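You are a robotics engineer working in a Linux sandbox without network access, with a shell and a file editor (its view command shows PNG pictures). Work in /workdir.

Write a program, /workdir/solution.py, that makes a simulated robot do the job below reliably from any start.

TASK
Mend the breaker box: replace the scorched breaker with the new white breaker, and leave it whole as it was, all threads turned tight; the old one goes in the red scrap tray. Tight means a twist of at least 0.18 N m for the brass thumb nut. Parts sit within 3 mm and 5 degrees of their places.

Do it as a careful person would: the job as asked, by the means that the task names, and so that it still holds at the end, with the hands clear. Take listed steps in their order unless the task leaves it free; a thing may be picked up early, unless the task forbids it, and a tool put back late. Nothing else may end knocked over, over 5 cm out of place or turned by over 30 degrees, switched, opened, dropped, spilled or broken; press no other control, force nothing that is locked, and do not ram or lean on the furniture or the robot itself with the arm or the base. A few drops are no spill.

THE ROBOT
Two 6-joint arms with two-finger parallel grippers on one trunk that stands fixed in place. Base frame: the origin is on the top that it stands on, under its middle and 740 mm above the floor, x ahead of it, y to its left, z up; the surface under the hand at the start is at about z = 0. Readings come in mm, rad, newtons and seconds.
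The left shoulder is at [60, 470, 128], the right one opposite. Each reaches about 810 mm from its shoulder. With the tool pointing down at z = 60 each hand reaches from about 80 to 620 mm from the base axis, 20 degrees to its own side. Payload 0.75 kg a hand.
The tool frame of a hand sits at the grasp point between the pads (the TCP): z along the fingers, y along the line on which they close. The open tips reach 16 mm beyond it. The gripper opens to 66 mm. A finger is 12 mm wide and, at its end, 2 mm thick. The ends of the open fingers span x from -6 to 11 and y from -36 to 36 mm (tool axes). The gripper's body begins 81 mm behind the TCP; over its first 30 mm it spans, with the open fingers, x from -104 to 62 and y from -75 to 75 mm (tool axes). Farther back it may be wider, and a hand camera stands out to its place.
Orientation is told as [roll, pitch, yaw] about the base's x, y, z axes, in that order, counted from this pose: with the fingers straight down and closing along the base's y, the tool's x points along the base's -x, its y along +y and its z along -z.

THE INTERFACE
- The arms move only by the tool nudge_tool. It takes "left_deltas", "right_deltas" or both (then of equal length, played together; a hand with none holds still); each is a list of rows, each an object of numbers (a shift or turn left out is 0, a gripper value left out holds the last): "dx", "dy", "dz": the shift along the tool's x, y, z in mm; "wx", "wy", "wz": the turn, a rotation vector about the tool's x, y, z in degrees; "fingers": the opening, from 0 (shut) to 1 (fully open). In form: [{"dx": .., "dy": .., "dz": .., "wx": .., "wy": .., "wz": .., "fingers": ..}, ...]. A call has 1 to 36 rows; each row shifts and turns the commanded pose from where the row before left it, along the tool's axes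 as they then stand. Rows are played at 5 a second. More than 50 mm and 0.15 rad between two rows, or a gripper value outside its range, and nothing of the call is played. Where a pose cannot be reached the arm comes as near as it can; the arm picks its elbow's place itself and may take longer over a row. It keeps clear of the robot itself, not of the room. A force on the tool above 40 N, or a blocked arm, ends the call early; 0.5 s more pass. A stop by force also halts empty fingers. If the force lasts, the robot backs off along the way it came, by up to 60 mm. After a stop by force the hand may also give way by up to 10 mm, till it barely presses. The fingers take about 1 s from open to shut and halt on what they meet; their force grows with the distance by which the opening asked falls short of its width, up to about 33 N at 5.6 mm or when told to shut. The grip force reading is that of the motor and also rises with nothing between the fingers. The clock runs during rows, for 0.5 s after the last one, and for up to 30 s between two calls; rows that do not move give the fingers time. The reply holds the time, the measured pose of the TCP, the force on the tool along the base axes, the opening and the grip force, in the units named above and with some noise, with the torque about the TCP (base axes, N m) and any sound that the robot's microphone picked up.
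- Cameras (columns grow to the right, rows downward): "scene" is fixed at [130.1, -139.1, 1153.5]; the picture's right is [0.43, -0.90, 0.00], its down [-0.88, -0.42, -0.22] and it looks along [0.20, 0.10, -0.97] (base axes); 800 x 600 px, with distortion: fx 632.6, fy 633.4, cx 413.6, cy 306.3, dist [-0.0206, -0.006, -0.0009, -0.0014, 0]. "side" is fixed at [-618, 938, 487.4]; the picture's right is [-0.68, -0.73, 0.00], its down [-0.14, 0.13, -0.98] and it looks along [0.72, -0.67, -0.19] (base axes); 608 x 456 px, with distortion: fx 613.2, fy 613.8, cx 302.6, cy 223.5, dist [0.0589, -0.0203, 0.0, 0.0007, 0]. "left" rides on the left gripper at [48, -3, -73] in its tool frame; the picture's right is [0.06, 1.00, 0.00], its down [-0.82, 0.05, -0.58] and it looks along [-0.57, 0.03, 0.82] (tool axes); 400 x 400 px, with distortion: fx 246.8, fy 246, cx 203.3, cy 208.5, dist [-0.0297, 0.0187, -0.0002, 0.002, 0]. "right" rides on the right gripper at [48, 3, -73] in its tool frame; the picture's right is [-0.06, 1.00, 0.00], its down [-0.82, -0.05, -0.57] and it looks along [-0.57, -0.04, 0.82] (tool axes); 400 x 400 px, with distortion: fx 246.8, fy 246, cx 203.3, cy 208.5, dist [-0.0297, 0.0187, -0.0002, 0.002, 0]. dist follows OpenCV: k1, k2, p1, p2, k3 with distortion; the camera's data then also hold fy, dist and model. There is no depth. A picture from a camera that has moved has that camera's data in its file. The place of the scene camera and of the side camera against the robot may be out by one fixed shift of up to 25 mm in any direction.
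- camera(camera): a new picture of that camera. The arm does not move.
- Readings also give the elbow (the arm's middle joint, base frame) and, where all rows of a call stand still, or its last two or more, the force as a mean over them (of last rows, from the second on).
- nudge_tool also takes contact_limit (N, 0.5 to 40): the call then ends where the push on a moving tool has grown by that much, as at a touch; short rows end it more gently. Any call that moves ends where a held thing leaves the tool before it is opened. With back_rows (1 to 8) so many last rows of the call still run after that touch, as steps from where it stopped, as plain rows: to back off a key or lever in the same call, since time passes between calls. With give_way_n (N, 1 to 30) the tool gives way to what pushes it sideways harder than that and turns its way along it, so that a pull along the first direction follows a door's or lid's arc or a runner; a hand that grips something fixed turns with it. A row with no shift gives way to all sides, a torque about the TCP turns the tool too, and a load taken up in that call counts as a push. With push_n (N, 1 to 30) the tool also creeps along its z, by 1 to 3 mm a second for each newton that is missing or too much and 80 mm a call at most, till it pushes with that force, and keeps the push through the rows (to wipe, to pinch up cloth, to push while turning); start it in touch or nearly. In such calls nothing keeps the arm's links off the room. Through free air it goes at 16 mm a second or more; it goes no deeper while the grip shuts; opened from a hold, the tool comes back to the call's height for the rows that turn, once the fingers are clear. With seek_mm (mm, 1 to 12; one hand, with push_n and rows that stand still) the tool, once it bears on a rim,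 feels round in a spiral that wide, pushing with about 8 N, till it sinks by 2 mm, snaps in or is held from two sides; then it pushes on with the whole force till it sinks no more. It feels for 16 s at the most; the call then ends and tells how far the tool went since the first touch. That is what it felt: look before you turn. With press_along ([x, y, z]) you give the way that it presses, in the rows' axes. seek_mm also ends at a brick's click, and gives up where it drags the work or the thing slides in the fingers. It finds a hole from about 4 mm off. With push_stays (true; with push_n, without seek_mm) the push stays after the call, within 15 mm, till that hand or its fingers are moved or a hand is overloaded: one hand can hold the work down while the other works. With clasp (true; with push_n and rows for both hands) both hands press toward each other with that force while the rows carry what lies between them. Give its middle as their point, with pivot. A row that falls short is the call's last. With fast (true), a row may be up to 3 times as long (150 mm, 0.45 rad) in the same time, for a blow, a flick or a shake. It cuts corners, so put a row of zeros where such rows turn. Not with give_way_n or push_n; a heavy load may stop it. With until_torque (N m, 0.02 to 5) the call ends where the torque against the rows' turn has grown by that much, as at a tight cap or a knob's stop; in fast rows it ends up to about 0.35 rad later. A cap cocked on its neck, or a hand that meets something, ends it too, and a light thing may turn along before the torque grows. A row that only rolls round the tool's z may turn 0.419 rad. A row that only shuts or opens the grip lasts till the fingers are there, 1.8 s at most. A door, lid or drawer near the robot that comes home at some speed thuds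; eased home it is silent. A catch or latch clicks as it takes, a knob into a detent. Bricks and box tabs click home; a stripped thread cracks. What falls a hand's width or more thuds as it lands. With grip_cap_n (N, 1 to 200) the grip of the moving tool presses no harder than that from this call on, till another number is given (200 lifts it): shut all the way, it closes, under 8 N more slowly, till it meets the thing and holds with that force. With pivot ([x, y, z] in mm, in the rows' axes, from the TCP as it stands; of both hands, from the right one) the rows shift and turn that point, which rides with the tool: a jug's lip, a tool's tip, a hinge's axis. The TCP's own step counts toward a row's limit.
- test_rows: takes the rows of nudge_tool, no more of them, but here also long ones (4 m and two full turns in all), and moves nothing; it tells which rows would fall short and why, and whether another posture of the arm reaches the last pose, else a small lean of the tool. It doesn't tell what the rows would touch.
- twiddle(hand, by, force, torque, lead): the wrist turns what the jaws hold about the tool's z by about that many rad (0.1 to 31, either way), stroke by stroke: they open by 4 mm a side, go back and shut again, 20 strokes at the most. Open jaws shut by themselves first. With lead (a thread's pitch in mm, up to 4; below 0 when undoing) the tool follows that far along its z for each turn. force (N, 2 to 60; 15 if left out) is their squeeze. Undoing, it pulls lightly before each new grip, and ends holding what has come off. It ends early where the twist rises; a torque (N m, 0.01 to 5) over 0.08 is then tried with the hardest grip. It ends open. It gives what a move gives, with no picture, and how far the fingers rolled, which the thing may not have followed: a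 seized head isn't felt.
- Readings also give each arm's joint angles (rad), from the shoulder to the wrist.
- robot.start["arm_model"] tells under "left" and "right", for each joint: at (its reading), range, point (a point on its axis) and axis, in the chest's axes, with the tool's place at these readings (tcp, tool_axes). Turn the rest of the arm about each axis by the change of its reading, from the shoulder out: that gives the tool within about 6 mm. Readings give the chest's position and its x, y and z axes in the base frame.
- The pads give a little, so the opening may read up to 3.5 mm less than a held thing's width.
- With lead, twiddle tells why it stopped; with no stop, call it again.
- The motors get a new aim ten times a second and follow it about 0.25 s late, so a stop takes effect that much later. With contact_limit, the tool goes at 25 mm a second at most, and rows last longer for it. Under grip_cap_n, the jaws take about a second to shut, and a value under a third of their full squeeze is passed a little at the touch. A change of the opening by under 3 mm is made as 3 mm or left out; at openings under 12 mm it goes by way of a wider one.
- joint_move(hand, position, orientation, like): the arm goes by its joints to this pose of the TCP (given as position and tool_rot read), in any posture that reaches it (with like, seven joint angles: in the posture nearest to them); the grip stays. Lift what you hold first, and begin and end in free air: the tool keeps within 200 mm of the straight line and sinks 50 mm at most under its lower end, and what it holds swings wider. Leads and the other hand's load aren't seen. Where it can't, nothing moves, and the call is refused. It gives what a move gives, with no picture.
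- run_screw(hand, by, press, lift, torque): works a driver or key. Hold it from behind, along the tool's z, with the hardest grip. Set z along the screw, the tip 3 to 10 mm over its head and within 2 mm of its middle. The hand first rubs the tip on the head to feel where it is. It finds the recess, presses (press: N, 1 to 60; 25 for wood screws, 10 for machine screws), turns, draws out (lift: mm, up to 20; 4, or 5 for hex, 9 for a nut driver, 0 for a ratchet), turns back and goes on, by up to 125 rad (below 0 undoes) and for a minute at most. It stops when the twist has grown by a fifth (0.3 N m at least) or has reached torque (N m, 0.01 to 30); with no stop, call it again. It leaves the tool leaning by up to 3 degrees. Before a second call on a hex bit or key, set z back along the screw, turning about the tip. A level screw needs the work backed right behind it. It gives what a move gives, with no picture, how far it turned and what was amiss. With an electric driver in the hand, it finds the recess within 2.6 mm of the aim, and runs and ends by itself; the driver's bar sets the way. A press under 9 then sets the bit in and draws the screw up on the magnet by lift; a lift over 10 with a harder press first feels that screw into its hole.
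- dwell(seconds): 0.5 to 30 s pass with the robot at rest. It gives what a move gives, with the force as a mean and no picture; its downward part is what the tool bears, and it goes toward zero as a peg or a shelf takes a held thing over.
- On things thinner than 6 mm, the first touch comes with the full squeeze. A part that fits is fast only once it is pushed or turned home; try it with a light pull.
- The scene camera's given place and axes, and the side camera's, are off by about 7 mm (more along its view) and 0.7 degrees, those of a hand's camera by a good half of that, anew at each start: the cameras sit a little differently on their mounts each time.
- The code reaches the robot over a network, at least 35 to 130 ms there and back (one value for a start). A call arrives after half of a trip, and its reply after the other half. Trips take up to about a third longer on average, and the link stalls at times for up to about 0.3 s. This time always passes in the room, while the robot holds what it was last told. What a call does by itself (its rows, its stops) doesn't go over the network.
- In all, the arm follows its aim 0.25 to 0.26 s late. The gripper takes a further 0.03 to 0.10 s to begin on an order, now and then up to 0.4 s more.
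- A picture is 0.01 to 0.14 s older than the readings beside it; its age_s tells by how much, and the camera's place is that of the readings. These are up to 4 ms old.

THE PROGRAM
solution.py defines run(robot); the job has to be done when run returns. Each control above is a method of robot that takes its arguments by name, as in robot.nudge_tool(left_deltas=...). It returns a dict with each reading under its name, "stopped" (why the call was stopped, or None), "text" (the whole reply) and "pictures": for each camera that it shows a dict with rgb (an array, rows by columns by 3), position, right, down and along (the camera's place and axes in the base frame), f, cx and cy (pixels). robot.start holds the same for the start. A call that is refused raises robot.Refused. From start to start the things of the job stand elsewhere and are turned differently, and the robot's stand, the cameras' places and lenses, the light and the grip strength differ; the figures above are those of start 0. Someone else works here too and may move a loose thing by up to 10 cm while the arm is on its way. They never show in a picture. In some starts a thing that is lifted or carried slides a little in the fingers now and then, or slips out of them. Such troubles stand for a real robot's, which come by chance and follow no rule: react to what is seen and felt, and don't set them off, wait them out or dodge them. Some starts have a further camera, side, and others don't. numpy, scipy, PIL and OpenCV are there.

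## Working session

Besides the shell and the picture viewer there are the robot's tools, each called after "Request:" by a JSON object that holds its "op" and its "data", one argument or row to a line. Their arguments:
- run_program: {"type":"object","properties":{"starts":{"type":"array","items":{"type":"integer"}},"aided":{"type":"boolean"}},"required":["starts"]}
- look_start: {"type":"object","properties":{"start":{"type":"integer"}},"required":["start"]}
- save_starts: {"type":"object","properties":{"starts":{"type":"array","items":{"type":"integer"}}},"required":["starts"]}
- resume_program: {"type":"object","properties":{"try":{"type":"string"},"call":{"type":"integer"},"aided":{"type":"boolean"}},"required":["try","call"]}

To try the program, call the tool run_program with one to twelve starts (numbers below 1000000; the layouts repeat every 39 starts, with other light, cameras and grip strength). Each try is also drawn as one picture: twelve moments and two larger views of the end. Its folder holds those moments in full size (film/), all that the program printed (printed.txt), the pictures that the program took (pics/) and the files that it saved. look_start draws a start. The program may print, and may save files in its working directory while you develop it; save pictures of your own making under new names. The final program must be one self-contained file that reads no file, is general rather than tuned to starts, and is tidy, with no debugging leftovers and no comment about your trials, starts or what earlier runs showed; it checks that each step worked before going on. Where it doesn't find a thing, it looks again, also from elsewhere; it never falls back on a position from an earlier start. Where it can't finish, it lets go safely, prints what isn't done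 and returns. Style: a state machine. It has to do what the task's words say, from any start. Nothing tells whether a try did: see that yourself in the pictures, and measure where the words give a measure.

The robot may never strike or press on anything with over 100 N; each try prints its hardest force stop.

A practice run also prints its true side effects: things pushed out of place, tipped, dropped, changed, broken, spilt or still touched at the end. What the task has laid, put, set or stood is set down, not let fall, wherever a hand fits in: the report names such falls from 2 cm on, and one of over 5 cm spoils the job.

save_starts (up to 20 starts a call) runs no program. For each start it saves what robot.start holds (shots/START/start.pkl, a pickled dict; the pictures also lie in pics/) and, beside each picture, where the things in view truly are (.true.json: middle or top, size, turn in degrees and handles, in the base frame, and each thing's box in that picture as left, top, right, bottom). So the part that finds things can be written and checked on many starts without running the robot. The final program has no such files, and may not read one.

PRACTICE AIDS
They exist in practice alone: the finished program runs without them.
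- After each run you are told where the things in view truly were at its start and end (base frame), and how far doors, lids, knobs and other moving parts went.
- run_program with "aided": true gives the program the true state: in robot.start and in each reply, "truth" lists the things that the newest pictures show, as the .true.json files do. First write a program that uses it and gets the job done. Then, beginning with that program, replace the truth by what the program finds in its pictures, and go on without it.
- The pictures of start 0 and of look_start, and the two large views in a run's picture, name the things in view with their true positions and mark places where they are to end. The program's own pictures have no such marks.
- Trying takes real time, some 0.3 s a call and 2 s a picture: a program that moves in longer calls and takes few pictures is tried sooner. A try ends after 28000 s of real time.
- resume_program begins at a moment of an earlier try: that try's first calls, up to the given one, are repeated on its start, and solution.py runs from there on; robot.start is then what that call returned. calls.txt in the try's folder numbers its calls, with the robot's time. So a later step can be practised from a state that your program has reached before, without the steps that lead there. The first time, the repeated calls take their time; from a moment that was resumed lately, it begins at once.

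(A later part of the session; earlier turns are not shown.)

```bash
cd /workdir && cat dev/hand.py
```

```text
# --------------------------------------------------------------------------
# Moving: a hand with soft joints whose readings are corrected by its camera.
# --------------------------------------------------------------------------
FULL_OPENING = 66.0
FINGER_EDGES = (((8.4, 1.9, 15.9), (13.4, 12.7, -8.8), 14),      # outline of one finger; y from its pad
                ((8.4, -0.1, 15.9), (-1.4, -0.1, 15.9), 6),
                ((-1.4, -0.1, 15.9), (-22.1, 5.7, -40.8), 22))
FINGER_HULL = np.array([(9.6, -1, 17), (-3, -1, 17), (-28, 6, -50), (-28, 60, -50), (19, 60, -50), (19, 28, -32)])
HAND_BODY = lattice(np.linspace(-104, 62, 12), np.linspace(-75, 75, 11), (-74, -111))    # with a margin
MOUNTS = {"left": pose((48, -3, -73), turn((-0.4902, -0.4611, 1.4598))),
          "right": pose((48, 3, -73), turn((-0.4691, -0.4983, 1.5745)))}
JOINTS = [0, 1, 3, 4, 5, 6]
JOINT_PLAY = np.radians([0.15, 0.8, 0.55, 0.14, 0.3, 0.2])       # how far a joint trails its aim, at first guess
JOINT_JERK = np.radians([0.05, 0.14, 0.12, 0.07, 0.12, 0.14])    # scatter of a step that goes on the same way
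JOINT_STILL = np.radians([0.015, 0.03, 0.03, 0.05, 0.04, 0.08])  # smaller steps are left out
JOINT_PACE = np.array([0.06, 0.06, 0.08, 0.12, 0.12, 0.13])      # rad a row through free air
ELBOW_ROOM = 30.0                                                # how far an elbow may stand out beyond its shoulder
CRUISE = 106.0                                                   # nothing on the table is this tall
STILL = {"dx": 0.0}


class Trouble(Exception):
    """A step did not work."""


def hand_points(opening):
    """Points on the fingers and the body of a hand, in its tool frame."""
    tip, root = lattice((-3, 3, 9), (0, 3), (16,)), lattice((-40, -8, 25), (0, 42), (-80,))
    finger = np.linspace(tip, root, 25).reshape(-1, 3) + (0, opening / 2, 0)
    return np.vstack([finger, finger * (1, -1, 1), HAND_BODY])


class Kinematics:
    def __init__(self, start, side):
        model, chest = start["arm_model"][side], pose(start["chest position"], np.array(start["chest axes"]).T)
        self.at, self.range = np.array(model["at"])[JOINTS], np.array(model["range"])[JOINTS]
        self.points = apply(chest, model["point"])[JOINTS]
        self.axes = unit(np.array(model["axis"])[JOINTS] @ chest[:3, :3].T)
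        self.tool = chest @ pose(model["tcp"], Rotation.from_matrix(np.array(model["tool_axes"]).T).as_matrix())
        self.shoulder = self.points[1]
        self.mirror = np.sign(self.axes[0, 2])                   # the sense of the first and the last joint

    def forward(self, angles):
        """The tool's pose, its slope by each joint, and the elbow's place."""
        T, axes, points = np.eye(4), [], []
        for axis, point, spin in zip(self.axes, self.points, turn(self.axes * (angles - self.at)[:, None])):
            axes.append(T[:3, :3] @ axis)
            points.append(apply(T, point))
            T = T @ pose(point - spin @ point, spin)
        T = T @ self.tool
        return T, np.hstack([np.cross(axes, T[:3, 3] - np.array(points)), axes]).T, points[2]

    def inverse(self, goal, angles):
        """Joint angles near the given ones for a tool pose, or None."""
        for _ in range(40):
            T, slope, _ = self.forward(angles)
            miss = np.r_[goal[:3, 3] - T[:3, 3], turn_vector(goal[:3, :3] @ T[:3, :3].T)]
            if np.abs(miss / spread(0.01, 0.002)).max() < 1:
                return angles
            step = np.linalg.lstsq(slope, miss, rcond=None)[0]
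            angles = angles + step * min(1.0, 0.35 / np.abs(step).max())
        return None

    def allows(self, angles, margin=0.03):
        return (angles is not None and (angles > self.range[:, 0] + margin).all() and (angles < self.range[:, 1] - margin).all()
                and abs(self.forward(angles)[2][1]) < abs(self.shoulder[1]) + ELBOW_ROOM)


class Hand:
    def __init__(self, robot, side):
        self.robot, self.side = robot, side
        self.arm = Kinematics(robot.start, side)
        self.mount = MOUNTS[side]
        self.shift, self.tilt = np.zeros(3), np.eye(3)       # true pose against the read one
        self.width_offset = 0.0
        self.sag, self.play = np.zeros(6), JOINT_PLAY.copy()  # aim less angle is the sag plus or less the play
        self.lag_doubt = np.array([np.diag([play, 0.3 * play]) ** 2 for play in JOINT_PLAY])
        self.going = np.zeros(6)                             # the way each joint went last; 0 amid its play
        self.load, self.grip, self.grasp = None, None, None  # the part held, how, and its pose in the tool frame
        self.read(robot.start)
        self.aim = self.angles.copy()

    def read(self, reply):
        self.reply = reply
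        axes = Rotation.from_euler("xyz", reply[self.side + "_tool_rot"]).as_matrix() @ TOOL_DOWN
        self.reading = pose(reply[self.side + "_position"], axes)
        rounded = np.array(reply[self.side + "_joint angles"])[JOINTS]
        exact = self.arm.inverse(self.reading, rounded)
        self.angles = rounded if exact is None else exact
        self.width = reply[self.side + "_grip_width"] + self.width_offset
        self.force = np.array(reply[self.side + "_contact_force"])
        self.twist = reply[self.side + "_wrist_torque"][2]

    @property
    def pose(self):
        return self.as_true(self.reading)

    @property
    def wrist(self):
        """The roll of the wrist in degrees, clockwise as seen from above."""
        return self.arm.mirror * math.degrees(self.angles[5])

    @property
    def carried(self):
        return [] if self.load is None else [(self.load.solid, self.pose @ self.grasp)]

    def holds(self):
        return abs(self.width + 1.5 - self.grip.width) < 4

    def as_true(self, T):
        return pose(T[:3, 3] + self.shift, self.tilt @ T[:3, :3])

    def as_read(self, T):
        return pose(T[:3, 3] - self.shift, self.tilt.T @ T[:3, :3])

    def correct(self, true_pose):
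        self.shift = true_pose[:3, 3] - self.reading[:3, 3]
        self.tilt = turn(turn_vector(true_pose[:3, :3] @ self.reading[:3, :3].T))

    # ---- planning ----

    def distance(self, point):
        return np.linalg.norm((point - self.arm.shoulder)[:2])

    def posture(self, goal, near=None):
        """The joint angles with the elbow up that give a true pose, or None."""
        goal = self.as_read(goal)
        if near is None:
            heading = math.atan2(*(goal[:3, 3] - self.arm.shoulder)[1::-1])
            roll = math.radians(wrap(math.degrees(heading) - hand_yaw(goal)))
            near = np.array([self.arm.mirror * heading, 0.3, 1.5, 0.0, 1.35, self.arm.mirror * roll])
        angles = self.arm.inverse(goal, near)
        return angles if self.arm.allows(angles) else None

    def reach(self, goal, near=None, most=30):
        """The goal with the fingers leant, from or toward the shoulder, as little as the arm asks, and its posture."""
        axis = np.cross(unit((goal[:3, 3] - self.arm.shoulder) * (1, 1, 0)), (0, 0, 1))
        for lean in np.radians(sorted(range(-most, most + 1, 2), key=abs)):
            leant = swung(goal, goal[:3, 3], lean * axis)
            angles = self.posture(leant, near)
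            if angles is not None and angles[2] > 0.4:
                return leant, angles
        raise Trouble("the %s hand cannot reach %s" % (self.side, goal[:3, 3].round()))

    def reaches(self, goal, most=0):
        try:
            return self.reach(goal, most=most) is not None
        except Trouble:
            return False

    def way_to(self, goal, step, angle_step=5.5):
        """Joint angles along the straight way to a true pose, turning round the side that the wrist allows."""
        goal, start = self.as_read(goal), self.reading
        spin = turn_vector(goal[:3, :3] @ start[:3, :3].T)
        line = goal[:3, 3] - start[:3, 3]
        size = np.linalg.norm(spin)
        for spin in (spin, spin * (1 - 2 * math.pi / size)) if size > 0.5 else (spin,):
            count = max(1, math.ceil(np.linalg.norm(line) / step), math.ceil(np.degrees(np.linalg.norm(spin)) / angle_step))
            way = [self.angles]
            for part in np.arange(1, count + 1) / count:
                way.append(self.arm.inverse(pose(start[:3, 3] + part * line, turn(part * spin) @ start[:3, :3]), way[-1]))
                if not self.arm.allows(way[-1]):
                    break
            else:
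                return way[1:]
        return None

    # ---- moving ----

    def call(self, rows, **options):
        """Play rows; returns why they stopped early, or None."""
        self.read(self.robot.nudge_tool(**{self.side + "_deltas": rows}, **options))
        stop = self.reply["stopped"] or next((key for key in self.reply if "out of reach" in key), None)
        if stop or "push_n" in options:
            self.aim, self.going = self.slack(), np.zeros(6)
        return stop

    def slack(self):
        """The aim that leaves each joint amid its play."""
        return self.angles + self.sag

    def rows_to(self, aim):
        def rows_for(change):
            twist = to_twist(change)
            if np.linalg.norm(twist[:3]) > 48 or np.linalg.norm(twist[3:]) > 0.145:
                half = from_twist(twist / 2)
                return rows_for(half) + rows_for(inv(half) @ change)
            return [dict(zip(("dx", "dy", "dz", "wx", "wy", "wz"), np.r_[twist[:3], np.degrees(twist[3:])].tolist()))]

        before, self.aim = self.aim, aim
        return rows_for(inv(self.arm.forward(before)[0]) @ self.arm.forward(aim)[0])

    def follow(self, way, rest=0, free=True, **options):
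        """Pass through joint angles, each joint's aim leading by its play."""
        if way is None:
            raise Trouble("the %s hand cannot reach its goal" % self.side)
        before, at, going, rows = self.angles, self.angles, np.zeros(6), []
        for angles in way:
            moving = np.abs(angles - at) > JOINT_STILL
            going, at = np.where(moving, np.sign(angles - at), going), np.where(moving, angles, at)
            rows += self.rows_to(np.where(moving, angles + self.sag + going * self.play, self.aim))
        self.going = np.where(going == 0, self.going, going)
        rows += [STILL] * rest
        for first in range(0, len(rows), 36):
            stop = self.call(rows[first:first + 36], **options)
            if stop:
                raise Trouble("the %s hand was stopped: %s" % (self.side, stop))
        if free:
            self.learn_play(going, self.angles - before)

    def learn_play(self, going, gone):
        """A Kalman step on the sag and the play of each joint that was told to go."""
        self.lag_doubt[:, 0, 0] += ((0.1 + 2.5 * np.abs(gone).max()) * JOINT_PLAY) ** 2
        self.lag_doubt[:, 1, 1] += (0.04 * JOINT_PLAY) ** 2
        for j in np.flatnonzero(going):
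            way, doubt = going[j], self.lag_doubt[j]
            surprise = self.aim[j] - self.angles[j] - self.sag[j] - way * self.play[j]
            if -0.003 < gone[j] * way < JOINT_STILL[j]:
                surprise = way * max(way * surprise + JOINT_JERK[j], 0.0)
            linked = doubt @ (1, way)
            gain = linked / (linked @ (1, way) + JOINT_JERK[j] ** 2)
            self.sag[j] += gain[0] * surprise
            self.play[j] = np.clip(self.play[j] + gain[1] * surprise, 0.4 * JOINT_PLAY[j], 1.8 * JOINT_PLAY[j])
            doubt -= np.outer(gain, linked)

    def move(self, goal, step=30.0, **options):
        """Go straight to a true pose."""
        self.follow(self.way_to(goal, step), **options)

    def travel(self, goal, **options):
        """Rise, and go over all things on the table to a goal or to above it, all joints turning evenly."""
        points = hand_points(self.width)
        if self.load is not None:
            points = np.vstack([points, apply(self.grasp, self.load.shell)])

        def lack(T):
            return max(0.0, CRUISE - apply(T, points)[:, 2].min())

        way = [self.angles]
        for height in np.arange(lack(self.pose), 0, -20)[::-1]:
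            way.append(self.reach(raised(self.pose, height), way[-1])[1])
        end = self.reach(raised(goal, lack(goal)))[1]
        for angles in np.linspace(way[-1], end, math.ceil(np.abs((end - way[-1]) / JOINT_PACE).max()) + 1)[1:]:
            T = self.as_true(self.arm.forward(angles)[0])
            way.append(self.reach(raised(T, lack(T)), angles)[1] if lack(T) > 2 else angles)
        self.follow(way, **options)

    def miss(self, goal, point=(0, 0, 0)):
        """The twist that would bring a point of the tool to where the goal has it."""
        now = self.pose
        return np.r_[apply(goal, point) - apply(now, point), turn_vector(goal[:3, :3] @ now[:3, :3].T)]

    def adjust(self, goal, limits, point=(0, 0, 0), **options):
        """One small move toward a goal, by those joints that bring more than they scatter."""
        slope = self.arm.forward(self.angles)[1]
        slope[:3] += np.cross(slope[3:].T, self.pose[:3, :3] @ point).T
        slope, miss = slope / limits[:, None], self.miss(goal, point) / limits

        def plan(used):
            step = np.linalg.lstsq(slope * used, miss, rcond=1e-7)[0] * used
            scatter = np.where(step * self.going > 0, JOINT_JERK, JOINT_JERK + 0.15 * JOINT_PLAY) * used
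            return ((miss - slope @ step) ** 2).sum() + ((slope * scatter) ** 2).sum(), step

        step = min(map(plan, np.array(list(itertools.product((0, 1), repeat=6)))[1:]), key=lambda each: each[0])[1]
        self.follow([self.angles + step * min(1.0, 0.12 / np.abs(step).max())], **options)

    def settle(self, goal, across=1.0, height=2.0, angle=0.8, point=(0, 0, 0)):
        """Adjust until the hand is within these limits of the goal; they widen if that takes long."""
        limits = spread((across, across, height), angle)
        for tries in range(16):
            miss = self.miss(goal, point) / limits
            if max(np.hypot(*miss[:2]), abs(miss[2]), np.linalg.norm(miss[3:])) <= 1 + 0.012 * tries ** 2:
                return
            self.adjust(goal, limits, point)
        raise Trouble("the %s hand does not get to its goal" % self.side)

    def push_down(self, force, rows=8, **options):
        self.call([STILL] * rows, push_n=force, press_along=(-self.pose[2, :3]).tolist(), **options)

    def fingers_row(self, opening):
        return {"fingers": opening / FULL_OPENING}

    def roll_rows(self, degrees, step=23.5):
        """Rows that turn the wrist alone; above 0 is clockwise as seen from above."""
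        count = math.ceil(abs(degrees) / step)
        self.aim[5] += self.arm.mirror * math.radians(degrees)
        self.going[5] = self.arm.mirror * np.sign(degrees)
        return [{"wz": degrees / count}] * count

    def relax_rows(self):
        """Rows that take the strain off the joints, so that a jolt moves none of them."""
        self.going = np.zeros(6)
        return self.rows_to(self.slack())

    def open(self, opening):
        self.load = None
        self.call([self.fingers_row(min(opening, FULL_OPENING)), STILL])

    def shut(self, force):
        self.call(self.relax_rows() + [self.fingers_row(0), STILL], grip_cap_n=force)

    # ---- its camera ----

    def look(self):
        view = View(self.robot.camera(camera=self.side)["pictures"][self.side], self.pose @ self.mount)
        finger = FINGER_HULL + (0, self.width / 2, 0)
        view.free[view.shadow([apply(self.pose, finger * (1, side, 1)) for side in (-1, 1)])] = 0
        return view

    def find_camera(self):
        """Fit the camera's place on the hand to the outline of the fingers at three openings; tells whether it fits."""
        shots = []
        for opening in (18.0, 42.0, FULL_OPENING):
            self.open(opening)
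            self.call([STILL])
            shots.append((View(self.robot.camera(camera=self.side)["pictures"][self.side]), self.width - self.width_offset))
        parts = [np.linspace(0.15, 0.9, count)[:, None] for *_, count in FINGER_EDGES]
        line = np.vstack([np.add(a, part * np.subtract(b, a)) for (a, b, _), part in zip(FINGER_EDGES, parts)])
        along = np.vstack([np.tile(unit(np.subtract(b, a)), (count, 1)) for a, b, count in FINGER_EDGES])

        def both(points, width=0.0):
            return np.vstack([(points + (0, width / 2, 0)) * (1, side, 1) for side in (-1, 1)])

        def outline(view, width, v):
            view.camera = pose(v[:3] + MOUNTS[self.side][:3, 3], turn(v[3:6]) @ MOUNTS[self.side][:3, :3])
            pixels, normals = view.normals(both(line, width + v[6]), both(along))
            inside = view.project(both(np.tile((-3.0, 10.0, -10.0), (len(line), 1)), width))
            return pixels, normals * np.sign(((pixels - inside) * normals).sum(1, keepdims=True))

        def misses(v):
            return np.concatenate([((outline(*shot, v)[0] - found) * normals).sum(1)
                                   for shot, (found, normals) in zip(shots, edges)])

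        doubt, v = np.r_[spread(4.0, 0.25), 0.4], np.zeros(7)
        grid = np.stack(np.meshgrid(*[np.arange(-15, 15.1, 1.5)] * 3), -1).reshape(-1, 1, 3)
        score = 0.0
        for view, width in shots:
            normals = outline(view, width, v)[1]
            pixels = view.project((both(line, width) - grid).reshape(-1, 3)).reshape(len(grid), -1, 2)
            rise = view.colours_at(pixels + 4 * normals).max(2) - view.colours_at(pixels - 4 * normals).max(2)
            score = score + np.clip(rise, -20, 60).sum(1)
        v[:3] = grid[score.argmax(), 0]
        for reach in (7, 4, 2):
            edges = []
            for view, width in shots:
                pixels, normals = outline(view, width, v)
                offsets, steps, _ = view.steps(pixels, normals, reach)
                rise = np.maximum(steps.mean(2), 0)
                weight = rise ** 4 * (np.abs(offsets - offsets[rise.argmax(1), None]) < 2.1) + 1e-9
                edges.append((pixels + normals * ((weight @ offsets) / weight.sum(1))[:, None], normals))
            v = least_squares(lambda v: np.r_[np.arcsinh(misses(v) / 0.4), 0.5 * v / doubt], v, x_scale=doubt).x
        if (np.abs(misses(v)) < 0.7).mean() < 0.7:
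            return False
        outline(*shots[0], v)
        self.mount, self.width_offset = shots[0][0].camera, v[6]
        return True
```

```bash
cd /workdir && cat dev/parts.py
```

```text
# --------------------------------------------------------------------------
# The things, in mm.  Box frame: origin on the table under the middle of the
# case, x toward the busbar, y along the row of breakers.
# --------------------------------------------------------------------------
GREY, WHITE, CREAM, SLATE = (195, 195, 195), (215, 215, 215), (215, 210, 175), (130, 130, 135)
RED, GREEN, BLUE, BLACK = (200, 55, 55), (55, 125, 60), (45, 80, 160), (50, 50, 50)
BROWN, WOOD, REDWOOD, BEAM = (95, 70, 45), (95, 55, 30), (135, 75, 50), (205, 170, 120)
BRASS, BORE, STEEL, ORANGE, SCRAP_RED = (190, 143, 50), (85, 65, 25), (165, 165, 165), (190, 90, 34), (150, 47, 42)
BOARD_TOP, BOARD_FRONT, TRAY_FLOOR = 12.0, -125.0, 4.0
THREAD_LENGTH = 6.0                                    # of a nut, at 1 mm a turn
PADS = np.array([3.0, 0.0, 10.5])                      # the middle of the pads in the tool frame


def breaker(body, mark):
    blocks = [(-40, 40, -17.5, 17.5, 0, 43.8, body), (-22.3, 22.3, -17.5, 17.5, 43.8, 66.2, body),
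              (-11.8, -4.1, -15, 15, 66.2, 72.6, mark)]
    stripe = [] if mark == BLACK else [(16.1, 19.9, -16.2, 16.2, 66.2, 66.3, mark)]
    return Solid(blocks + stripe, [(31.2, y, 2.6, 43.8, 43.9, BLACK) for y in (-9, 9)])


COVER = Solid([(-72, -24, -102, 102, 27, 30, GREY), (24, 72, -102, 102, 27, 30, GREY),
               (-24, 24, 55.5, 102, 27, 30, GREY), (-24, 24, -102, -55.5, 27, 30, GREY),
               (-72, -70.5, -102, 102, 0, 27, GREY), (70.5, 72, -102, 102, 0, 27, GREY),
               (-70.5, 70.5, 100.5, 102, 0, 27, GREY), (-70.5, 70.5, -102, -100.5, 0, 27, GREY),
               (24.4, 50.4, -59.2, 59.2, 30, 45.2, GREY), (-54.3, -45.4, -24.2, 24.2, 30, 48, GREY)])
NUT = Solid(drums=[(0, 0, 12.5, 3.4, 15.9, BRASS), (0, 0, 7.4, 0, 3.4, BRASS), (0, 0, 2.9, -0.05, 15.95, BORE)])
BUSBAR = Solid([(-6.3, 6.5, -52.9, 52.9, 8, 13, ORANGE), (-1.1, 6.45, -19.6, 19.6, 13, 27.2, ORANGE)],
               [(0, y, 1.2, 0, 8, ORANGE) for y in (-45, -27, -9, 9, 27, 45)])
CASE = Group([(Solid([(61.5, 69.8, -99.7, 99.7, 12, 41.6, REDWOOD), (-69.8, -61.5, -99.7, 99.7, 12, 41.6, REDWOOD),
                      (-61.5, 61.5, 91.2, 99.7, 12, 41.6, REDWOOD), (-61.5, 61.5, -99.7, -91.2, 12, 41.6, REDWOOD),
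                      (-61.5, 61.5, -91.2, 91.2, 12, 19, WOOD),
                      (-61, 61, 71.1, 91, 19, 68.6, BEAM), (-61, 61, -91, -71.1, 19, 68.6, BEAM)],
                     [(0, y, 2.1, 68.6, 90, STEEL) for y in (-81, 81)]), pose()),
              (breaker(SLATE, RED), pose((0, 36, 20))), (breaker(CREAM, GREEN), pose((0, -36, 20)))])
TRAY = Solid([(-60, 60, -60, 60, 0, TRAY_FLOOR, SCRAP_RED)]
             + [(x, x + 5, -65, 65, 0, 35, SCRAP_RED) for x in (-65, 60)]
             + [(-60, 60, y, y + 5, 0, 35, SCRAP_RED) for y in (-65, 60)])
BOARD = Solid([(BOARD_FRONT, 205, -400, 400, 0, BOARD_TOP, TEAL)])
CLEATS = Solid([(-81, 81, -26, 26, 12, 22, BEAM), (-26, 26, -111, 111, 12, 22, BEAM)])
BEYOND_BOARD = Solid([(192 + 30 * k, 420, -600, 600, 0, 38 + 42 * k, BLACK) for k in range(5)]
                     + [(-125, 420, 408, 600, 0, 90, BLACK)])
ROBOT_FEET = Solid(drums=[(0, 0, 52, 0, 60, BLACK), (0, 0, 30, 0, 900, BLACK)]
                   + [(20, y, 110, 0, 200, BLACK) for y in (-470, 470)])

Grip = collections.namedtuple("Grip", "pose width lean fitting")     # pose: the tool's, in the frame of the part


def grips_at(point, yaws, width, most_lean, fitting=True):
    """Ways to take a part with the pads at a point; the fitting ones serve to put it into the box."""
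    leans = np.arange(-most_lean, most_lean + 1, 4)
    return [Grip(hand_pose(*point, yaw) @ turned(y=lean) @ pose(-PADS), width, lean, fitting and abs(lean) <= 12)
            for yaw in yaws for lean in leans]


class Thing:
    """Something to be found.  Its lyings are the ways it can rest, the proper one first."""

    def __init__(self, name, solid, colours, lyings=((0, 0),), period=360):
        self.name, self.solid, self.colours, self.period = name, solid, colours, period
        self.is_nut = solid is NUT
        self.corners = np.vstack(solid.hulls)
        low, high = self.corners.min(0), self.corners.max(0)
        self.middle, self.size = (low + high) / 2, high - low
        self.shell = lattice(*(np.linspace(a, b, int((b - a) / 9) + 2) for a, b in zip(low, high)))
        self.lyings = [self.rested(turned(*each)) for each in lyings]
        self.place = None                              # its pose while it lies about
        self.seat = None                               # its pose in the box frame while it is in the box
        self.last_seen = None                          # the point at which to begin a search

    @property
    def lost(self):
        return self.place is None and self.seat is None

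    def lose(self, T):
        self.last_seen, self.place, self.seat = apply(T, self.middle), None, None

    def rested(self, T):
        """T, shifted to rest on the origin."""
        return pose(-np.r_[apply(T, self.middle)[:2], apply(T, self.corners)[:, 2].min()]) @ T


class Part(Thing):
    """A part of the box.

    home: its place in the box frame; yaw: that of the hand which takes it from there; entry: the height over its
    home at which it meets the other parts; push: the force that gets it home; parking: where it had best wait.
    """

    def __init__(self, name, solid, colours, lyings, grips, home, yaw, entry, push, parking):
        super().__init__(name, solid, colours, lyings)
        self.grips, self.yaw, self.entry, self.push, self.parking = grips, yaw, entry, push, np.r_[parking, 0]
        self.home = self.seat = pose(home)
        self.astray = False                            # it has toppled, or it lies in the way
        self.loosened = False
        self.done = False

    @property
    def height(self):
        """How far over its home it sits."""
        return self.seat[2, 3] - self.home[2, 3]

    def best_lying(self, grasp):
        """The most upright way in which a hand that holds the part so can set it down."""
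        held = [hand_pose(0, 0, 0, 0) @ turned(y=lean) @ grasp for lean in range(-52, 53, 2)]
        for lying in self.lyings:
            up = lying[2, :3]
            ups = [unit(T[2, :3] * (1, 1, 0)) if self.is_nut and abs(up[2]) < 0.5 else up for T in held]
            misses = [np.cross(T[:3, :3] @ each, (0, 0, 1)) if T[2, :3] @ each > 0.97 else None for T, each in zip(held, ups)]
            for size, index in sorted((np.linalg.norm(miss), k) for k, miss in enumerate(misses) if miss is not None):
                T = self.rested(pose(axes=turn(misses[index] * min(1, 0.07 / (size + 1e-9)))) @ held[index])
                if apply(T @ inv(grasp), HAND_BODY)[:, 2].min() > 0:
                    return T
        return self.rested(held[len(held) // 2])


def make_nut(side, sign):
    yaws = range(0, 360, 30)
    grips = grips_at((0, 0, 10), yaws, 24.5, 12) + [grip for z in (5.5, 11.5) for grip in grips_at((0, 0, z), yaws, 24.5, 180, False)]
    return Part(side + " thumb nut", NUT, (BRASS, WHITE), ((0, 0), (0, 90), (0, 180)), grips,
                home=(0, 81 * sign, 73), yaw=-90 * sign, entry=17, push=2, parking=(0, 150 * sign))


def make_breaker(name, body, mark):
    grips = grips_at((0, 0, 54.5), (90, -90), 44.5, 60)
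    grips += [grip for x in (-22, 22) for grip in grips_at((x, 0, 25), (0, 180), 35.0, 180, False)]
    return Part(name, breaker(body, mark), (body,), ((0, 0), (90, 0), (-90, 0), (0, 90), (0, -90)), grips,
                home=(0, 0, 20), yaw=90, entry=72.6, push=23, parking=(0, -200))


def make_cover():
    return Part("cover", COVER, (GREY,), ((0, 0),), grips_at((-49.85, 0, 40), (90, -90), 9.0, 12),
                home=(0, 0, 43), yaw=90, entry=23, push=3, parking=(-213, -145))


def make_busbar():
    return Part("busbar", BUSBAR, (ORANGE,), ((0, 0), (0, 90), (0, -110)), grips_at((3, 0, 23), (0, 180), 39.0, 64),
                home=(31.2, 0, 56), yaw=0, entry=8, push=23, parking=(BOARD_FRONT, 50))


class Relief:
    """The heights of things over the table, spread sideways by a margin."""
    CELL, CORNER, SHAPE = 2.0, np.array([-200.0, -720.0]), (480, 720)

    def __init__(self, placed, margin=0.0):
        self.heights = np.zeros(self.SHAPE, np.float32)
        for hull in sorted(Group(placed).hulls, key=lambda hull: hull[:, 2].max()):
            cv2.fillConvexPoly(self.heights, cv2.convexHull(self.cells(hull)[:, ::-1].copy()), float(hull[:, 2].max()))
        width = 2 * round(margin / self.CELL) + 1
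        self.heights = cv2.dilate(self.heights, cv2.getStructuringElement(cv2.MORPH_ELLIPSE, (width, width)))

    def cells(self, points):
        return np.round((points[:, :2] - self.CORNER) / self.CELL).astype(np.int32)

    def at(self, points):
        return self.heights[tuple(np.clip(self.cells(points), 0, np.subtract(self.SHAPE, 1)).T)]

    def is_level(self, points, margin):
        """Whether the ground under these points and round them is bare and of one height."""
        heights = self.at((points[:, None] + lattice(*[(-margin, 0, margin)] * 2, (0,))).reshape(-1, 3))
        return heights.min() == heights.max() <= BOARD_TOP

    def room(self, points):
        """How far these points could go down."""
        return (points[:, 2] - self.at(points)).min()


class Bench:
    """What is known of the things on the table."""
    AREA = ((30, 535), (-500, 500))                    # where things are looked for
    LYING_DOUBT = spread((10, 10, 4), (5, 5, 8))

    def __init__(self):
        self.nuts = [make_nut("left", 1), make_nut("right", -1)]
        self.cover, self.busbar = make_cover(), make_busbar()
        self.old, self.new = make_breaker("scorched breaker", BROWN, BLACK), make_breaker("new breaker", WHITE, BLUE)
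        self.new.seat = None
        self.parts = [*self.nuts, self.cover, self.busbar, self.old, self.new]
        self.tray = Thing("scrap tray", TRAY, (SCRAP_RED,), period=90)
        self.case = Thing("breaker box", self.assembly(), (GREY,))
        self.case.lyings = [raised(pose(), -BOARD_TOP)]
        self.strangers = []                            # (solid, pose) of unknown things that were felt in the way

    @property
    def box(self):
        return self.case.place

    def pose_of(self, thing):
        return thing.place if thing.seat is None else self.box @ thing.seat

    def due(self):
        """The part that the job asks for next, or None."""
        if not self.old.done:
            return next((part for part in (*self.nuts, self.cover, self.busbar) if part.seat is not None), self.old)
        return next((part for part in (self.new, self.busbar, self.cover, *self.nuts[::-1]) if not part.done), None)

    def note(self, thing, T):
        """Take down where a thing is: at its home, in the tray, or lying about."""
        thing.place = T
        if thing is self.tray:
            return
        off = inv(self.box @ thing.home) @ T
        yaw = 0.0 if thing.is_nut else yaw_of(off)
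        if math.hypot(*off[:2, 3]) < 2.5 and max(tilt_of(off), abs(yaw)) < 5 + 5 * thing.is_nut and abs(off[2, 3]) < 3 + 8 * thing.is_nut:
            aside = off[:2, 3] if thing is self.cover else (0, 0)
            thing.place, thing.seat = None, thing.home @ flat(*aside, off[2, 3], yaw * (thing is self.cover))
        elif thing is self.old and self.tray.place is not None:
            inside = apply(inv(self.tray.place) @ T, thing.corners)
            thing.done = np.abs(inside[:, :2]).max() < 64 and inside[:, 2].min() < TRAY_FLOOR + 6
        resting = apply(T, thing.corners)[:, 2].min()
        thing.astray = thing.seat is None and not thing.done and (tilt_of(T) > 25 or resting > BOARD_TOP + 14)

    def assembly(self, without=None):
        return Group([(CASE, pose())] + [(p.solid, p.seat) for p in self.parts if p.seat is not None and p is not without])

    def loose(self, without=None):
        return [(t.solid, t.place) for t in (self.tray, *self.parts) if t.place is not None and t is not without]

    def scene(self, without=None):
        """All that is known to be in sight, as (solid, pose)."""
        if self.box is None:
            return [(BOARD, pose((320, 0, 0)))]
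        return [(BOARD, self.box), (self.assembly(without), self.box)] + self.loose(without)

    def relief(self, margin=0.0, without=None):
        fixed = [] if self.box is None else [(CLEATS, self.box), (BEYOND_BOARD, self.box), (ROBOT_FEET, pose())]
        return Relief(self.scene(without) + fixed + self.strangers, margin)

    def free_spots(self, wish):
        """Points on the table or the board, each with turns to try, the nearest to a wish first."""
        points = lattice(range(60, 501, 10), range(-400, 401, 10), (0,))
        points[:, 2] = self.relief().at(points)
        points, turns = points[points[:, 2] <= BOARD_TOP], np.arange(-180, 180, 30)
        cost = np.linalg.norm(points - wish, axis=1)[:, None] + np.abs(turns)
        return ((points[k // len(turns)], turns[k % len(turns)]) for k in cost.argsort(None))

    def patches(self, view, thing, others):
        """Pixels at which a patch of the thing's colour and size shows that is no known thing, the likeliest first."""
        known, found = Group(others), []
        level = BOARD_TOP + thing.size[2] / 2
        scale = view.focal[0] / (view.eye[2] - level) * 0.85
        blur = max(1.5, 0.22 * thing.size.max() * scale)
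        for rank, colour in enumerate(thing.colours):
            alike = [hull for hull, paint in zip(known.hulls, known.colours) if tinted(chroma(paint), colour, 0.05)]
            mask = view.shows(colour) & (view.free > 0) & ~view.shadow(alike, 2 + round(3 * scale))
            mask = cv2.morphologyEx(mask.astype(np.float32), cv2.MORPH_OPEN, np.ones((2 + round(2 * scale),) * 2))
            density = cv2.GaussianBlur(mask, (0, 0), blur) - 0.7 * cv2.GaussianBlur(mask, (0, 0), 2.5 * blur)
            peaks = (density == cv2.dilate(density, np.ones((int(2 * blur) + 3,) * 2))) & (density > 0.04)
            for row, column in np.argwhere(peaks):
                ray = view.ray((column, row))
                x, y, _ = view.eye + ray * (level - view.eye[2]) / min(ray[2], -1e-3)
                if self.AREA[0][0] < x < self.AREA[0][1] and self.AREA[1][0] < y < self.AREA[1][1]:
                    found.append((rank - density[row, column], (column, row)))
        return [pixel for _, pixel in sorted(found)]

    @staticmethod
    def support(view, pixel, height, relief):
        """The point that bears a thing whose middle, so high above it, is seen at this pixel."""
        ray = view.ray(pixel)
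        points = view.eye + ray * ((np.arange(100, -1, -1.0) + height - view.eye[2]) / ray[2])[:, None] - (0, 0, height)
        return points[np.argmax(points[:, 2] <= relief.at(points) + 0.01)]

    def detect(self, view, thing, carried=()):
        """The best fit of a thing anywhere in a view, lying in any of its ways."""
        others, relief = self.scene(thing) + list(carried), self.relief(without=thing)
        best, reach = Fit(None, 0.0, 0), 10 + 0.42 * thing.size.max()
        for pixel in self.patches(view, thing, others)[:3]:
            for lying in thing.lyings:
                point = self.support(view, pixel, apply(lying, thing.middle)[2], relief)
                round_one = thing.is_nut and abs(lying[2, 2]) > 0.9
                guesses = [flat(*point, yaw) @ lying for yaw in range(0, 1 if round_one else thing.period, 12)]
                found = align(view, thing.solid, guesses, self.LYING_DOUBT, reach, others, flat(*point), slack=6, keep=3)
                best = max(best, found, key=merit)
            if merit(best) > 0.6:
                break
        return best
```

```bash
cd /workdir && sed -n 1,420p dev/job.py
```

```text
# --------------------------------------------------------------------------
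# The job.
# --------------------------------------------------------------------------
FULL_GRIP = 200.0
NUT_OPENING = 34.0
TIGHT = 0.33                                           # N m at the wrist, its friction included
HAND_DOUBT = spread(3, 1.5)
GRASP_DOUBT = spread((2, 0.7, 2), (2, 4, 1.5))
EDGE_GAP, EDGE_SLIDE = 12.0, 4.5                       # the busbar is set down before the board and slid to lean on it
MOST_TROUBLES = 20


class Job:
    """The state machine.  Each state is a method that does one step, checks it and returns the next state."""

    def __init__(self, robot):
        self.robot, self.bench = robot, Bench()
        self.hands = {side: Hand(robot, side) for side in ("left", "right")}
        self.hand, self.part = self.hands["right"], None       # the hand at work, and what it works on
        self.prepared = False
        self.scene_fix = pose()                                # corrects the given place of the scene camera
        self.troubles = 0

    def step(self, state):
        try:
            return state()
        except (Trouble, self.robot.Refused) as trouble:
            print("Trouble: %s." % trouble)
            self.troubles += 1
            if state == self.give_up:
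                return self.report
            return self.recover if self.troubles < MOST_TROUBLES else self.give_up

    # ---- states ----

    def choose(self):
        bench, hand = self.bench, self.hand
        if not self.prepared:
            return self.prepare
        if bench.box is None:
            return self.find_box
        self.part = next((thing for thing in (*bench.parts, bench.tray) if thing.lost and thing is not hand.load), None)
        if self.part is not None and (hand.load is None or self.part is bench.tray):
            return self.search
        if hand.load is not None:
            self.part = hand.load
            if self.part is bench.old:
                return self.scrap
            fits = bench.old.done and self.part is bench.due() and hand.grip.fitting and hand is self.own_hand(self.part)
            return self.insert if fits else self.park
        self.part = next((part for part in bench.parts if part.astray), bench.due())
        if self.part is None:
            return self.finish
        if self.part.is_nut and self.part.seat is not None:
            if bench.old.done:
                return self.screw_down
            if not self.part.loosened:
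                return self.unscrew
        return self.take

    def prepare(self):
        """Learn where each camera sits on its hand."""
        for hand in self.hands.values():
            self.use(hand)
            side = np.sign(hand.arm.shoulder[1])
            for x, y, z in ((310, 440, 290), (330, 250, 220), (180, 220, 220)):
                hand.travel(hand_pose(x, side * y, z, 0))
                if hand.find_camera():
                    break
            else:
                raise Trouble("the %s camera does not show its fingers" % hand.side)
        self.prepared = True
        return self.choose

    def find_box(self):
        """The hand's camera tells where the box is, the scene camera how it is turned."""
        bench, overview = self.bench, self.overview()
        seen = self.find(bench.case)
        rough = flat(*seen[:2, 3], 0, yaw_of(seen))
        guesses = [rough @ turned(z=yaw) for yaw in (-6, -3, 0, 3, 6)]
        above = align(overview, bench.case.solid, guesses, spread((25, 25, 15), (0.7, 0.7, 4)), 60, [(BOARD, rough)])
        level = flat(0, 0, 0, yaw_of(above.pose if merit(above) > 0.45 else rough))
        tcp = self.hand.pose[:3, 3]
        middle = tcp + apply(level, seen[:3, :3].T @ (seen[:3, 3] - tcp))
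        bench.case.place = pose((*middle[:2], 0)) @ level
        self.hand.correct(bench.box @ inv(seen) @ self.hand.pose)
        if merit(above) > 0.45:
            self.scene_fix = bench.box @ inv(above.pose)
        return self.choose

    def search(self):
        self.bench.note(self.part, self.find(self.part))
        return self.choose

    def unscrew(self):
        nut = self.part
        self.go_to_nut(nut)
        for _ in range(max(1, math.ceil((THREAD_LENGTH + 0.25 - nut.height) / 0.9))):
            self.stroke(nut, 162, -324, FULL_GRIP if nut.height < 0.8 else 22)
        self.leave_nut(nut)
        if nut.height < THREAD_LENGTH - 1.2:
            raise Trouble("the %s has not come up" % nut.name)
        nut.loosened = True
        return self.choose

    def take(self):
        bench, part = self.bench, self.part
        planned = bench.pose_of(part)
        hand, grip, opening = self.plan_grip(part)
        self.use(hand)
        hand.travel(backed(planned @ grip.pose, 60))
        hand.open(opening)
        for distance, height in ((60, 12), (26, 4), (0, 1.5)):
            goal = hand.reach(backed(bench.pose_of(part) @ grip.pose, distance))[0]
            hand.move(goal, step=6 + distance / 3)
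            view = self.look(wide=distance == 60)
            if part.seat is None:
                self.spot(part, view, needed=distance > 0)
                if max(apart(planned, part.place)) > 20:
                    hand.move(backed(hand.pose, 60 - distance))
                    return self.choose
            if distance < 60:
                hand.settle(hand.reach(backed(bench.pose_of(part) @ grip.pose, distance))[0], 0.8, height)
        hand.grip, hand.grasp = grip, inv(hand.pose) @ bench.pose_of(part)
        hand.shut(FULL_GRIP)
        if not hand.holds():
            raise Trouble("the grip on the %s is not right" % part.name)
        return self.lift

    def lift(self):
        hand, part = self.hand, self.part
        start, seat, place = hand.pose, part.seat, part.place
        hand.load, part.seat, part.place, part.astray = part, None, None, False
        hand.move(hand.reach(raised(start, 20))[0], step=3, free=False)
        if hand.holds() and hand.pose[2, 3] < start[2, 3] + 5:
            hand.call(hand.relax_rows())
            hand.load, part.seat, part.place, part.loosened = None, seat, place, False
            raise Trouble("the %s does not come up" % part.name)
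        if seat is not None:
            hand.move(raised(start, max(part.entry + 10, 40) - (seat[2, 3] - part.home[2, 3])), step=8)
        self.look()
        return self.choose

    def park(self):
        bench, hand, part = self.bench, self.hand, self.part
        spot = self.plan_spot(part)
        hand.travel(spot @ inv(hand.grasp))
        self.look(wide=True)
        try:
            hand.move(hand.reach(raised(spot, 24) @ inv(hand.grasp))[0], step=10, contact_limit=20)
        except Trouble:
            if hand.holds():
                bench.strangers.append((part.solid, raised(spot, 40)))
            raise
        view = self.look()
        if part is bench.busbar:
            edge = fit(view, BOARD, bench.box, spread((3, 0.01, 0.3), (0.1, 0.01, 1)), hand.carried, spot)
            if merit(edge) > 0.3:
                spot = edge.pose @ inv(bench.box) @ spot
        self.touch_down(spot)
        if part is bench.busbar:
            hand.move(pose(EDGE_SLIDE * bench.box[:3, 0]) @ hand.pose, step=1.5, free=False)
        self.let_go(part)
        return self.choose

    def scrap(self):
        bench, hand, part = self.bench, self.hand, self.part
        hand.travel(self.plan_spot(part) @ inv(hand.grasp))
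        self.spot(bench.tray, self.look(wide=True))
        spot = self.plan_spot(part)
        hand.move(hand.reach(raised(spot, 45) @ inv(hand.grasp))[0], step=15)
        self.spot(bench.tray, self.look())
        self.touch_down(self.plan_spot(part))
        self.let_go(part)
        return self.choose

    def insert(self):
        hand, part = self.hand, self.part
        if part.is_nut:
            hand.grasp = hand.grasp @ turned(z=hand_yaw(inv(hand.grasp)) - part.yaw)
        hand.travel(self.over_home(part.entry + 18))
        self.look(wide=True)
        hand.move(self.over_home(part.entry + 20), step=10)
        for height, across in ((18, 1.2), (10, 0.8), (5, 0.5), (5, 0.5)):
            self.look(needed=True)
            hand.settle(self.over_home(part.entry + height), across, 2.0, across, hand.grasp[:3, 3])
        if not self.sink():
            hand.push_down(6, seek_mm=2)
            if not self.sink():
                hand.move(raised(hand.pose, part.entry + 12 - self.load_height()), step=6, free=False)
                raise Trouble("the %s does not go into its place" % part.name)
        return self.press_home

    def press_home(self):
        hand, part = self.hand, self.part
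        for force in (part.push, 1.3 * part.push):
            hand.push_down(force)
            self.look()
            if self.load_height() < (11 if part.is_nut else 0.7):
                break
        self.let_go(part)
        if part.seat is None or not part.is_nut and part.height > 0.9:
            raise Trouble("the %s is not home" % part.name)
        if not part.is_nut:
            part.seat, part.done = raised(part.seat, -part.height), True
        return self.choose

    def screw_down(self):
        nut = self.part
        self.go_to_nut(nut)
        for _ in range(16):
            if nut.height > 1.9:
                stop = self.stroke(nut, -162, 324, 22, until_torque=0.15)
            else:
                stop = self.stroke(nut, -162, 190, FULL_GRIP, step=6, until_torque=0.12)
            self.hand.open(NUT_OPENING)
            self.measure_nut(nut)
            if stop and nut.height < 1:
                return self.tighten
        raise Trouble("the %s does not go down" % nut.name)

    def tighten(self):
        hand, nut = self.hand, self.part
        hand.call(hand.roll_rows(-20 - hand.wrist))
        self.look()
        hand.settle(self.over_nut(nut, 19.5) @ pose((-2.5, 0, 0)), 1.0, 1.5, 1.2)
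        hand.shut(FULL_GRIP)
        twists = [0.0]
        while len(twists) < 16 and np.mean(twists[-2:]) < TIGHT:
            hand.call(hand.roll_rows(3) + [STILL] * 3)
            twists.append(hand.twist)
        hand.call(hand.relax_rows())
        self.leave_nut(nut)
        if np.mean(twists[-2:]) < TIGHT or nut.height > 1:
            raise Trouble("the %s is not tight" % nut.name)
        nut.done = True
        return self.choose

    def recover(self):
        """Let go of what is fast, note what was lost, and draw back."""
        hand = self.hand
        hand.call(hand.relax_rows() + [STILL] * 3)
        if hand.load is not None and not hand.holds():
            hand.load.lose(hand.pose @ hand.grasp)
            hand.load = None
        if hand.load is None:
            hand.open(hand.width + 10)
        if hand.pose[2, 3] < CRUISE + 20:
            way_out = backed(hand.pose, 30) if hand.load is None else raised(hand.pose, 30)
            hand.move(hand.reach(way_out, hand.angles)[0], step=6, free=False)
        return self.choose

    def give_up(self):
        hand = self.hand
        if hand.load is not None and hand.holds():
            self.part = hand.load
            self.park()
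        hand.open(hand.width + 10)
        self.rest()
        return self.report

    def finish(self):
        self.rest()
        return self.report

    def report(self):
        left = [part.name for part in self.bench.parts if not part.done]
        print("Not done: the %s." % ", the ".join(left) if left else "The breaker box is mended.")
        return None

    # ---- looking ----

    def look(self, wide=False, needed=False):
        """A picture from the hand at work.  It corrects the lie of the load and, if it shows the box, the hand's pose."""
        bench, hand = self.bench, self.hand
        view = hand.look()
        if hand.load is not None:
            if not hand.holds():
                raise Trouble("the %s has slipped out" % hand.load.name)
            found = track(view, *hand.carried[0], GRASP_DOUBT, 8, bench.scene(), hand.pose,
                          [(0, lean, 0) for lean in range(-16, 17, 8)], enough=0.5)
            if found.share > 0.4:
                hand.grasp = inv(hand.pose) @ found.pose
        if bench.box is not None:
            others = [(BOARD, bench.box), *bench.loose(), *hand.carried]
            found = track(view, bench.assembly(), bench.box, spread(10, 4) if wide else HAND_DOUBT, 45 if wide else 12,
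                          others, hand.pose, [(0, 0, yaw) for yaw in (-4, 0, 4)], enough=0.66)
            if found.share > 0.5 and found.count > (60 if needed else 140):
                hand.correct(bench.box @ inv(found.pose) @ hand.pose)
                view.camera = hand.pose @ hand.mount
            elif needed:
                raise Trouble("the box is not seen clearly")
        return view

    def overview(self):
        """A picture from the scene camera, with the hands out of the way."""
        self.rest()
        view = View(self.robot.camera(camera="scene")["pictures"]["scene"])
        view.camera = self.scene_fix @ view.camera
        return view

    def likely_places(self, thing):
        """Where a thing was last seen, where the scene camera shows its colour, and then all over the table."""
        bench = self.bench
        if thing.last_seen is not None:
            yield thing.last_seen
        view, relief = self.overview(), bench.relief(without=thing)
        for pixel in bench.patches(view, thing, bench.scene(thing))[:4]:
            yield bench.support(view, pixel, thing.size[2] / 2, relief)
        yield from lattice((200, 400), (-330, -110, 110, 330), (0,))

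    def find(self, thing):
        """The pose of a thing whose place is not known."""
        for point in self.likely_places(thing):
            if self.hand.load is None:
                self.use(min(self.hands.values(), key=lambda hand: hand.distance(point)))
            for nearer in (0, 1):
                self.hand.travel(self.viewpoint(point, 125 + thing.size.max() / 2 + 30 * (1 - nearer)), rest=1)
                found = self.bench.detect(self.look(wide=True), thing, self.hand.carried)
                if merit(found) < 0.4 + 0.1 * nearer:
                    break
                point = apply(found.pose, thing.middle)
            else:
                return found.pose
        raise Trouble("the %s was not found" % thing.name)

    def viewpoint(self, point, height):
        """A pose from which the hand at work sees a point of the table."""
        shoulder = self.hand.arm.shoulder
        heading = math.degrees(math.atan2(*(point - shoulder)[1::-1]))
        distance = np.clip(self.hand.distance(point) - 15, 330, 520)
        return flat(*shoulder[:2], 0, heading) @ hand_pose(distance, 0, height, 0)

    def spot(self, thing, view, needed=True):
        """Correct the place of a loose thing; it counts as lost if it is needed and not there."""
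        tilt = 1 if thing.is_nut else 4
        found = track(view, thing.solid, thing.place, spread((6, 6, 3), (tilt, tilt, 6)), 25 if needed else 4,
                      self.bench.scene(thing) + self.hand.carried, turns=[(0, 0, yaw) for yaw in (-8, 0, 8)], enough=0.7)
        if merit(found) > 0.4:
            thing.place = found.pose
        elif needed:
            thing.lose(thing.place)
            raise Trouble("the %s is not where it was" % thing.name)

    def measure_nut(self, nut):
        """Correct how high a nut stands on its stud."""
        bench, view = self.bench, self.look(needed=True)
        found = track(view, NUT, bench.box @ nut.seat, spread((0.5, 0.5, 3), 0.3), 5, bench.scene(nut), enough=0.6)
        if found.share < 0.4:
            nut.lose(bench.pose_of(nut))
            raise Trouble("the %s is not on its stud" % nut.name)
        nut.seat = raised(nut.home, (inv(bench.box @ nut.home) @ found.pose)[2, 3])

    # ---- planning ----

    def own_hand(self, part):
        return min(self.hands.values(), key=lambda hand: hand.distance((self.bench.box @ part.home)[:3, 3]))

    def plan_grip(self, part):
        """The hand, the grip and the opening with which to take a part as it lies."""
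        bench, place = self.bench, self.bench.pose_of(part)
        own, options = self.own_hand(part), []
        if part.seat is not None:
            grip = next(g for g in part.grips if g.lean == 0 and abs(wrap(hand_yaw(g.pose) - part.yaw)) < 1)
            return own, grip, NUT_OPENING if part.is_nut else grip.width + 14
        close, wide = (bench.relief(margin, part) for margin in (2, 8))
        for grip, hand in itertools.product(part.grips, self.hands.values()):
            goal = place @ grip.pose
            if hand_tilt(goal) > 50 or abs(goal[2, 1]) > 0.4:
                continue
            cost = 0.3 * hand_tilt(goal) + 30 * (hand is not own)
            cost += abs(grip.lean) if grip.fitting else 40 + tilt_of(part.best_lying(inv(grip.pose)))
            cost += 0.03 * abs(wrap(hand_yaw(goal) - math.degrees(math.atan2(*(goal[:3, 3] - hand.arm.shoulder)[1::-1]))))
            for spare, relief, penalty in ((14, wide, 0), (14, close, 6), (7, close, 14)):
                points = hand_points(grip.width + spare)
                if min(relief.room(apply(backed(goal, back), points)) for back in (0, 15, 30, 45)) > 1:
                    options.append((cost + penalty, len(options), hand, grip, grip.width + spare))
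                    break
        for _, _, hand, grip, opening in sorted(options):
            if hand.reaches(place @ grip.pose, most=6) and hand.reaches(backed(place @ grip.pose, 60), most=16):
                return hand, grip, opening
        part.lose(place)
        raise Trouble("the %s cannot be gripped as it lies" % part.name)

    def plan_spot(self, part):
        """The pose in which to set the load down: as upright as the grip allows, and clear of other things."""
        bench, hand = self.bench, self.hand
        lying, bare, wide = part.best_lying(hand.grasp), bench.relief(), bench.relief(8)
        yaw = yaw_of(hand.pose @ hand.grasp @ inv(lying))
        if part is bench.old:
            turns = (yaw - yaw_of(bench.tray.place) + change for change in sorted(range(-180, 180, 30), key=abs))
            spots = (bench.tray.place @ flat(0, 0, TRAY_FLOOR, each) @ lying for each in turns)
        elif part is bench.busbar and tilt_of(lying) < 25:
            places = sorted(range(-350, 351, 10), key=lambda y: abs(y - part.parking[1]))
            spots = (bench.box @ pose((BOARD_FRONT - EDGE_GAP, y, 0)) @ turned(y=4) for y in places)
            spots = (spot for spot in spots if bare.is_level(apply(spot, part.shell - (14, 0, 0)), 10))
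        else:
            spots = (flat(*point, yaw + change) @ lying for point, change in bench.free_spots(apply(bench.box, part.parking)))
            spots = (spot for spot in spots if bare.is_level(apply(spot, part.shell), 10))
        points = hand_points(hand.grip.width + 14)
        for spot in spots:
            goal = spot @ inv(hand.grasp)
            if ((part is bench.old or 270 < self.own_hand(part).distance(goal[:3, 3]) < 545)
                    and wide.room(apply(goal, points)) > 0 and hand.reaches(goal) and hand.reaches(raised(goal, 60), 10)):
                return spot
        raise Trouble("there is no room for the %s" % part.name)

    # ---- handling ----

    def use(self, hand):
        if hand is not self.hand:
            self.rest()
            self.hand = hand

    def rest(self):
        goal = hand_pose(310, math.copysign(440, self.hand.arm.shoulder[1]), 290, 0)
        if apart(self.hand.pose, goal)[0] > 40:
            self.hand.travel(goal, rest=1)

    def touch_down(self, spot):
```

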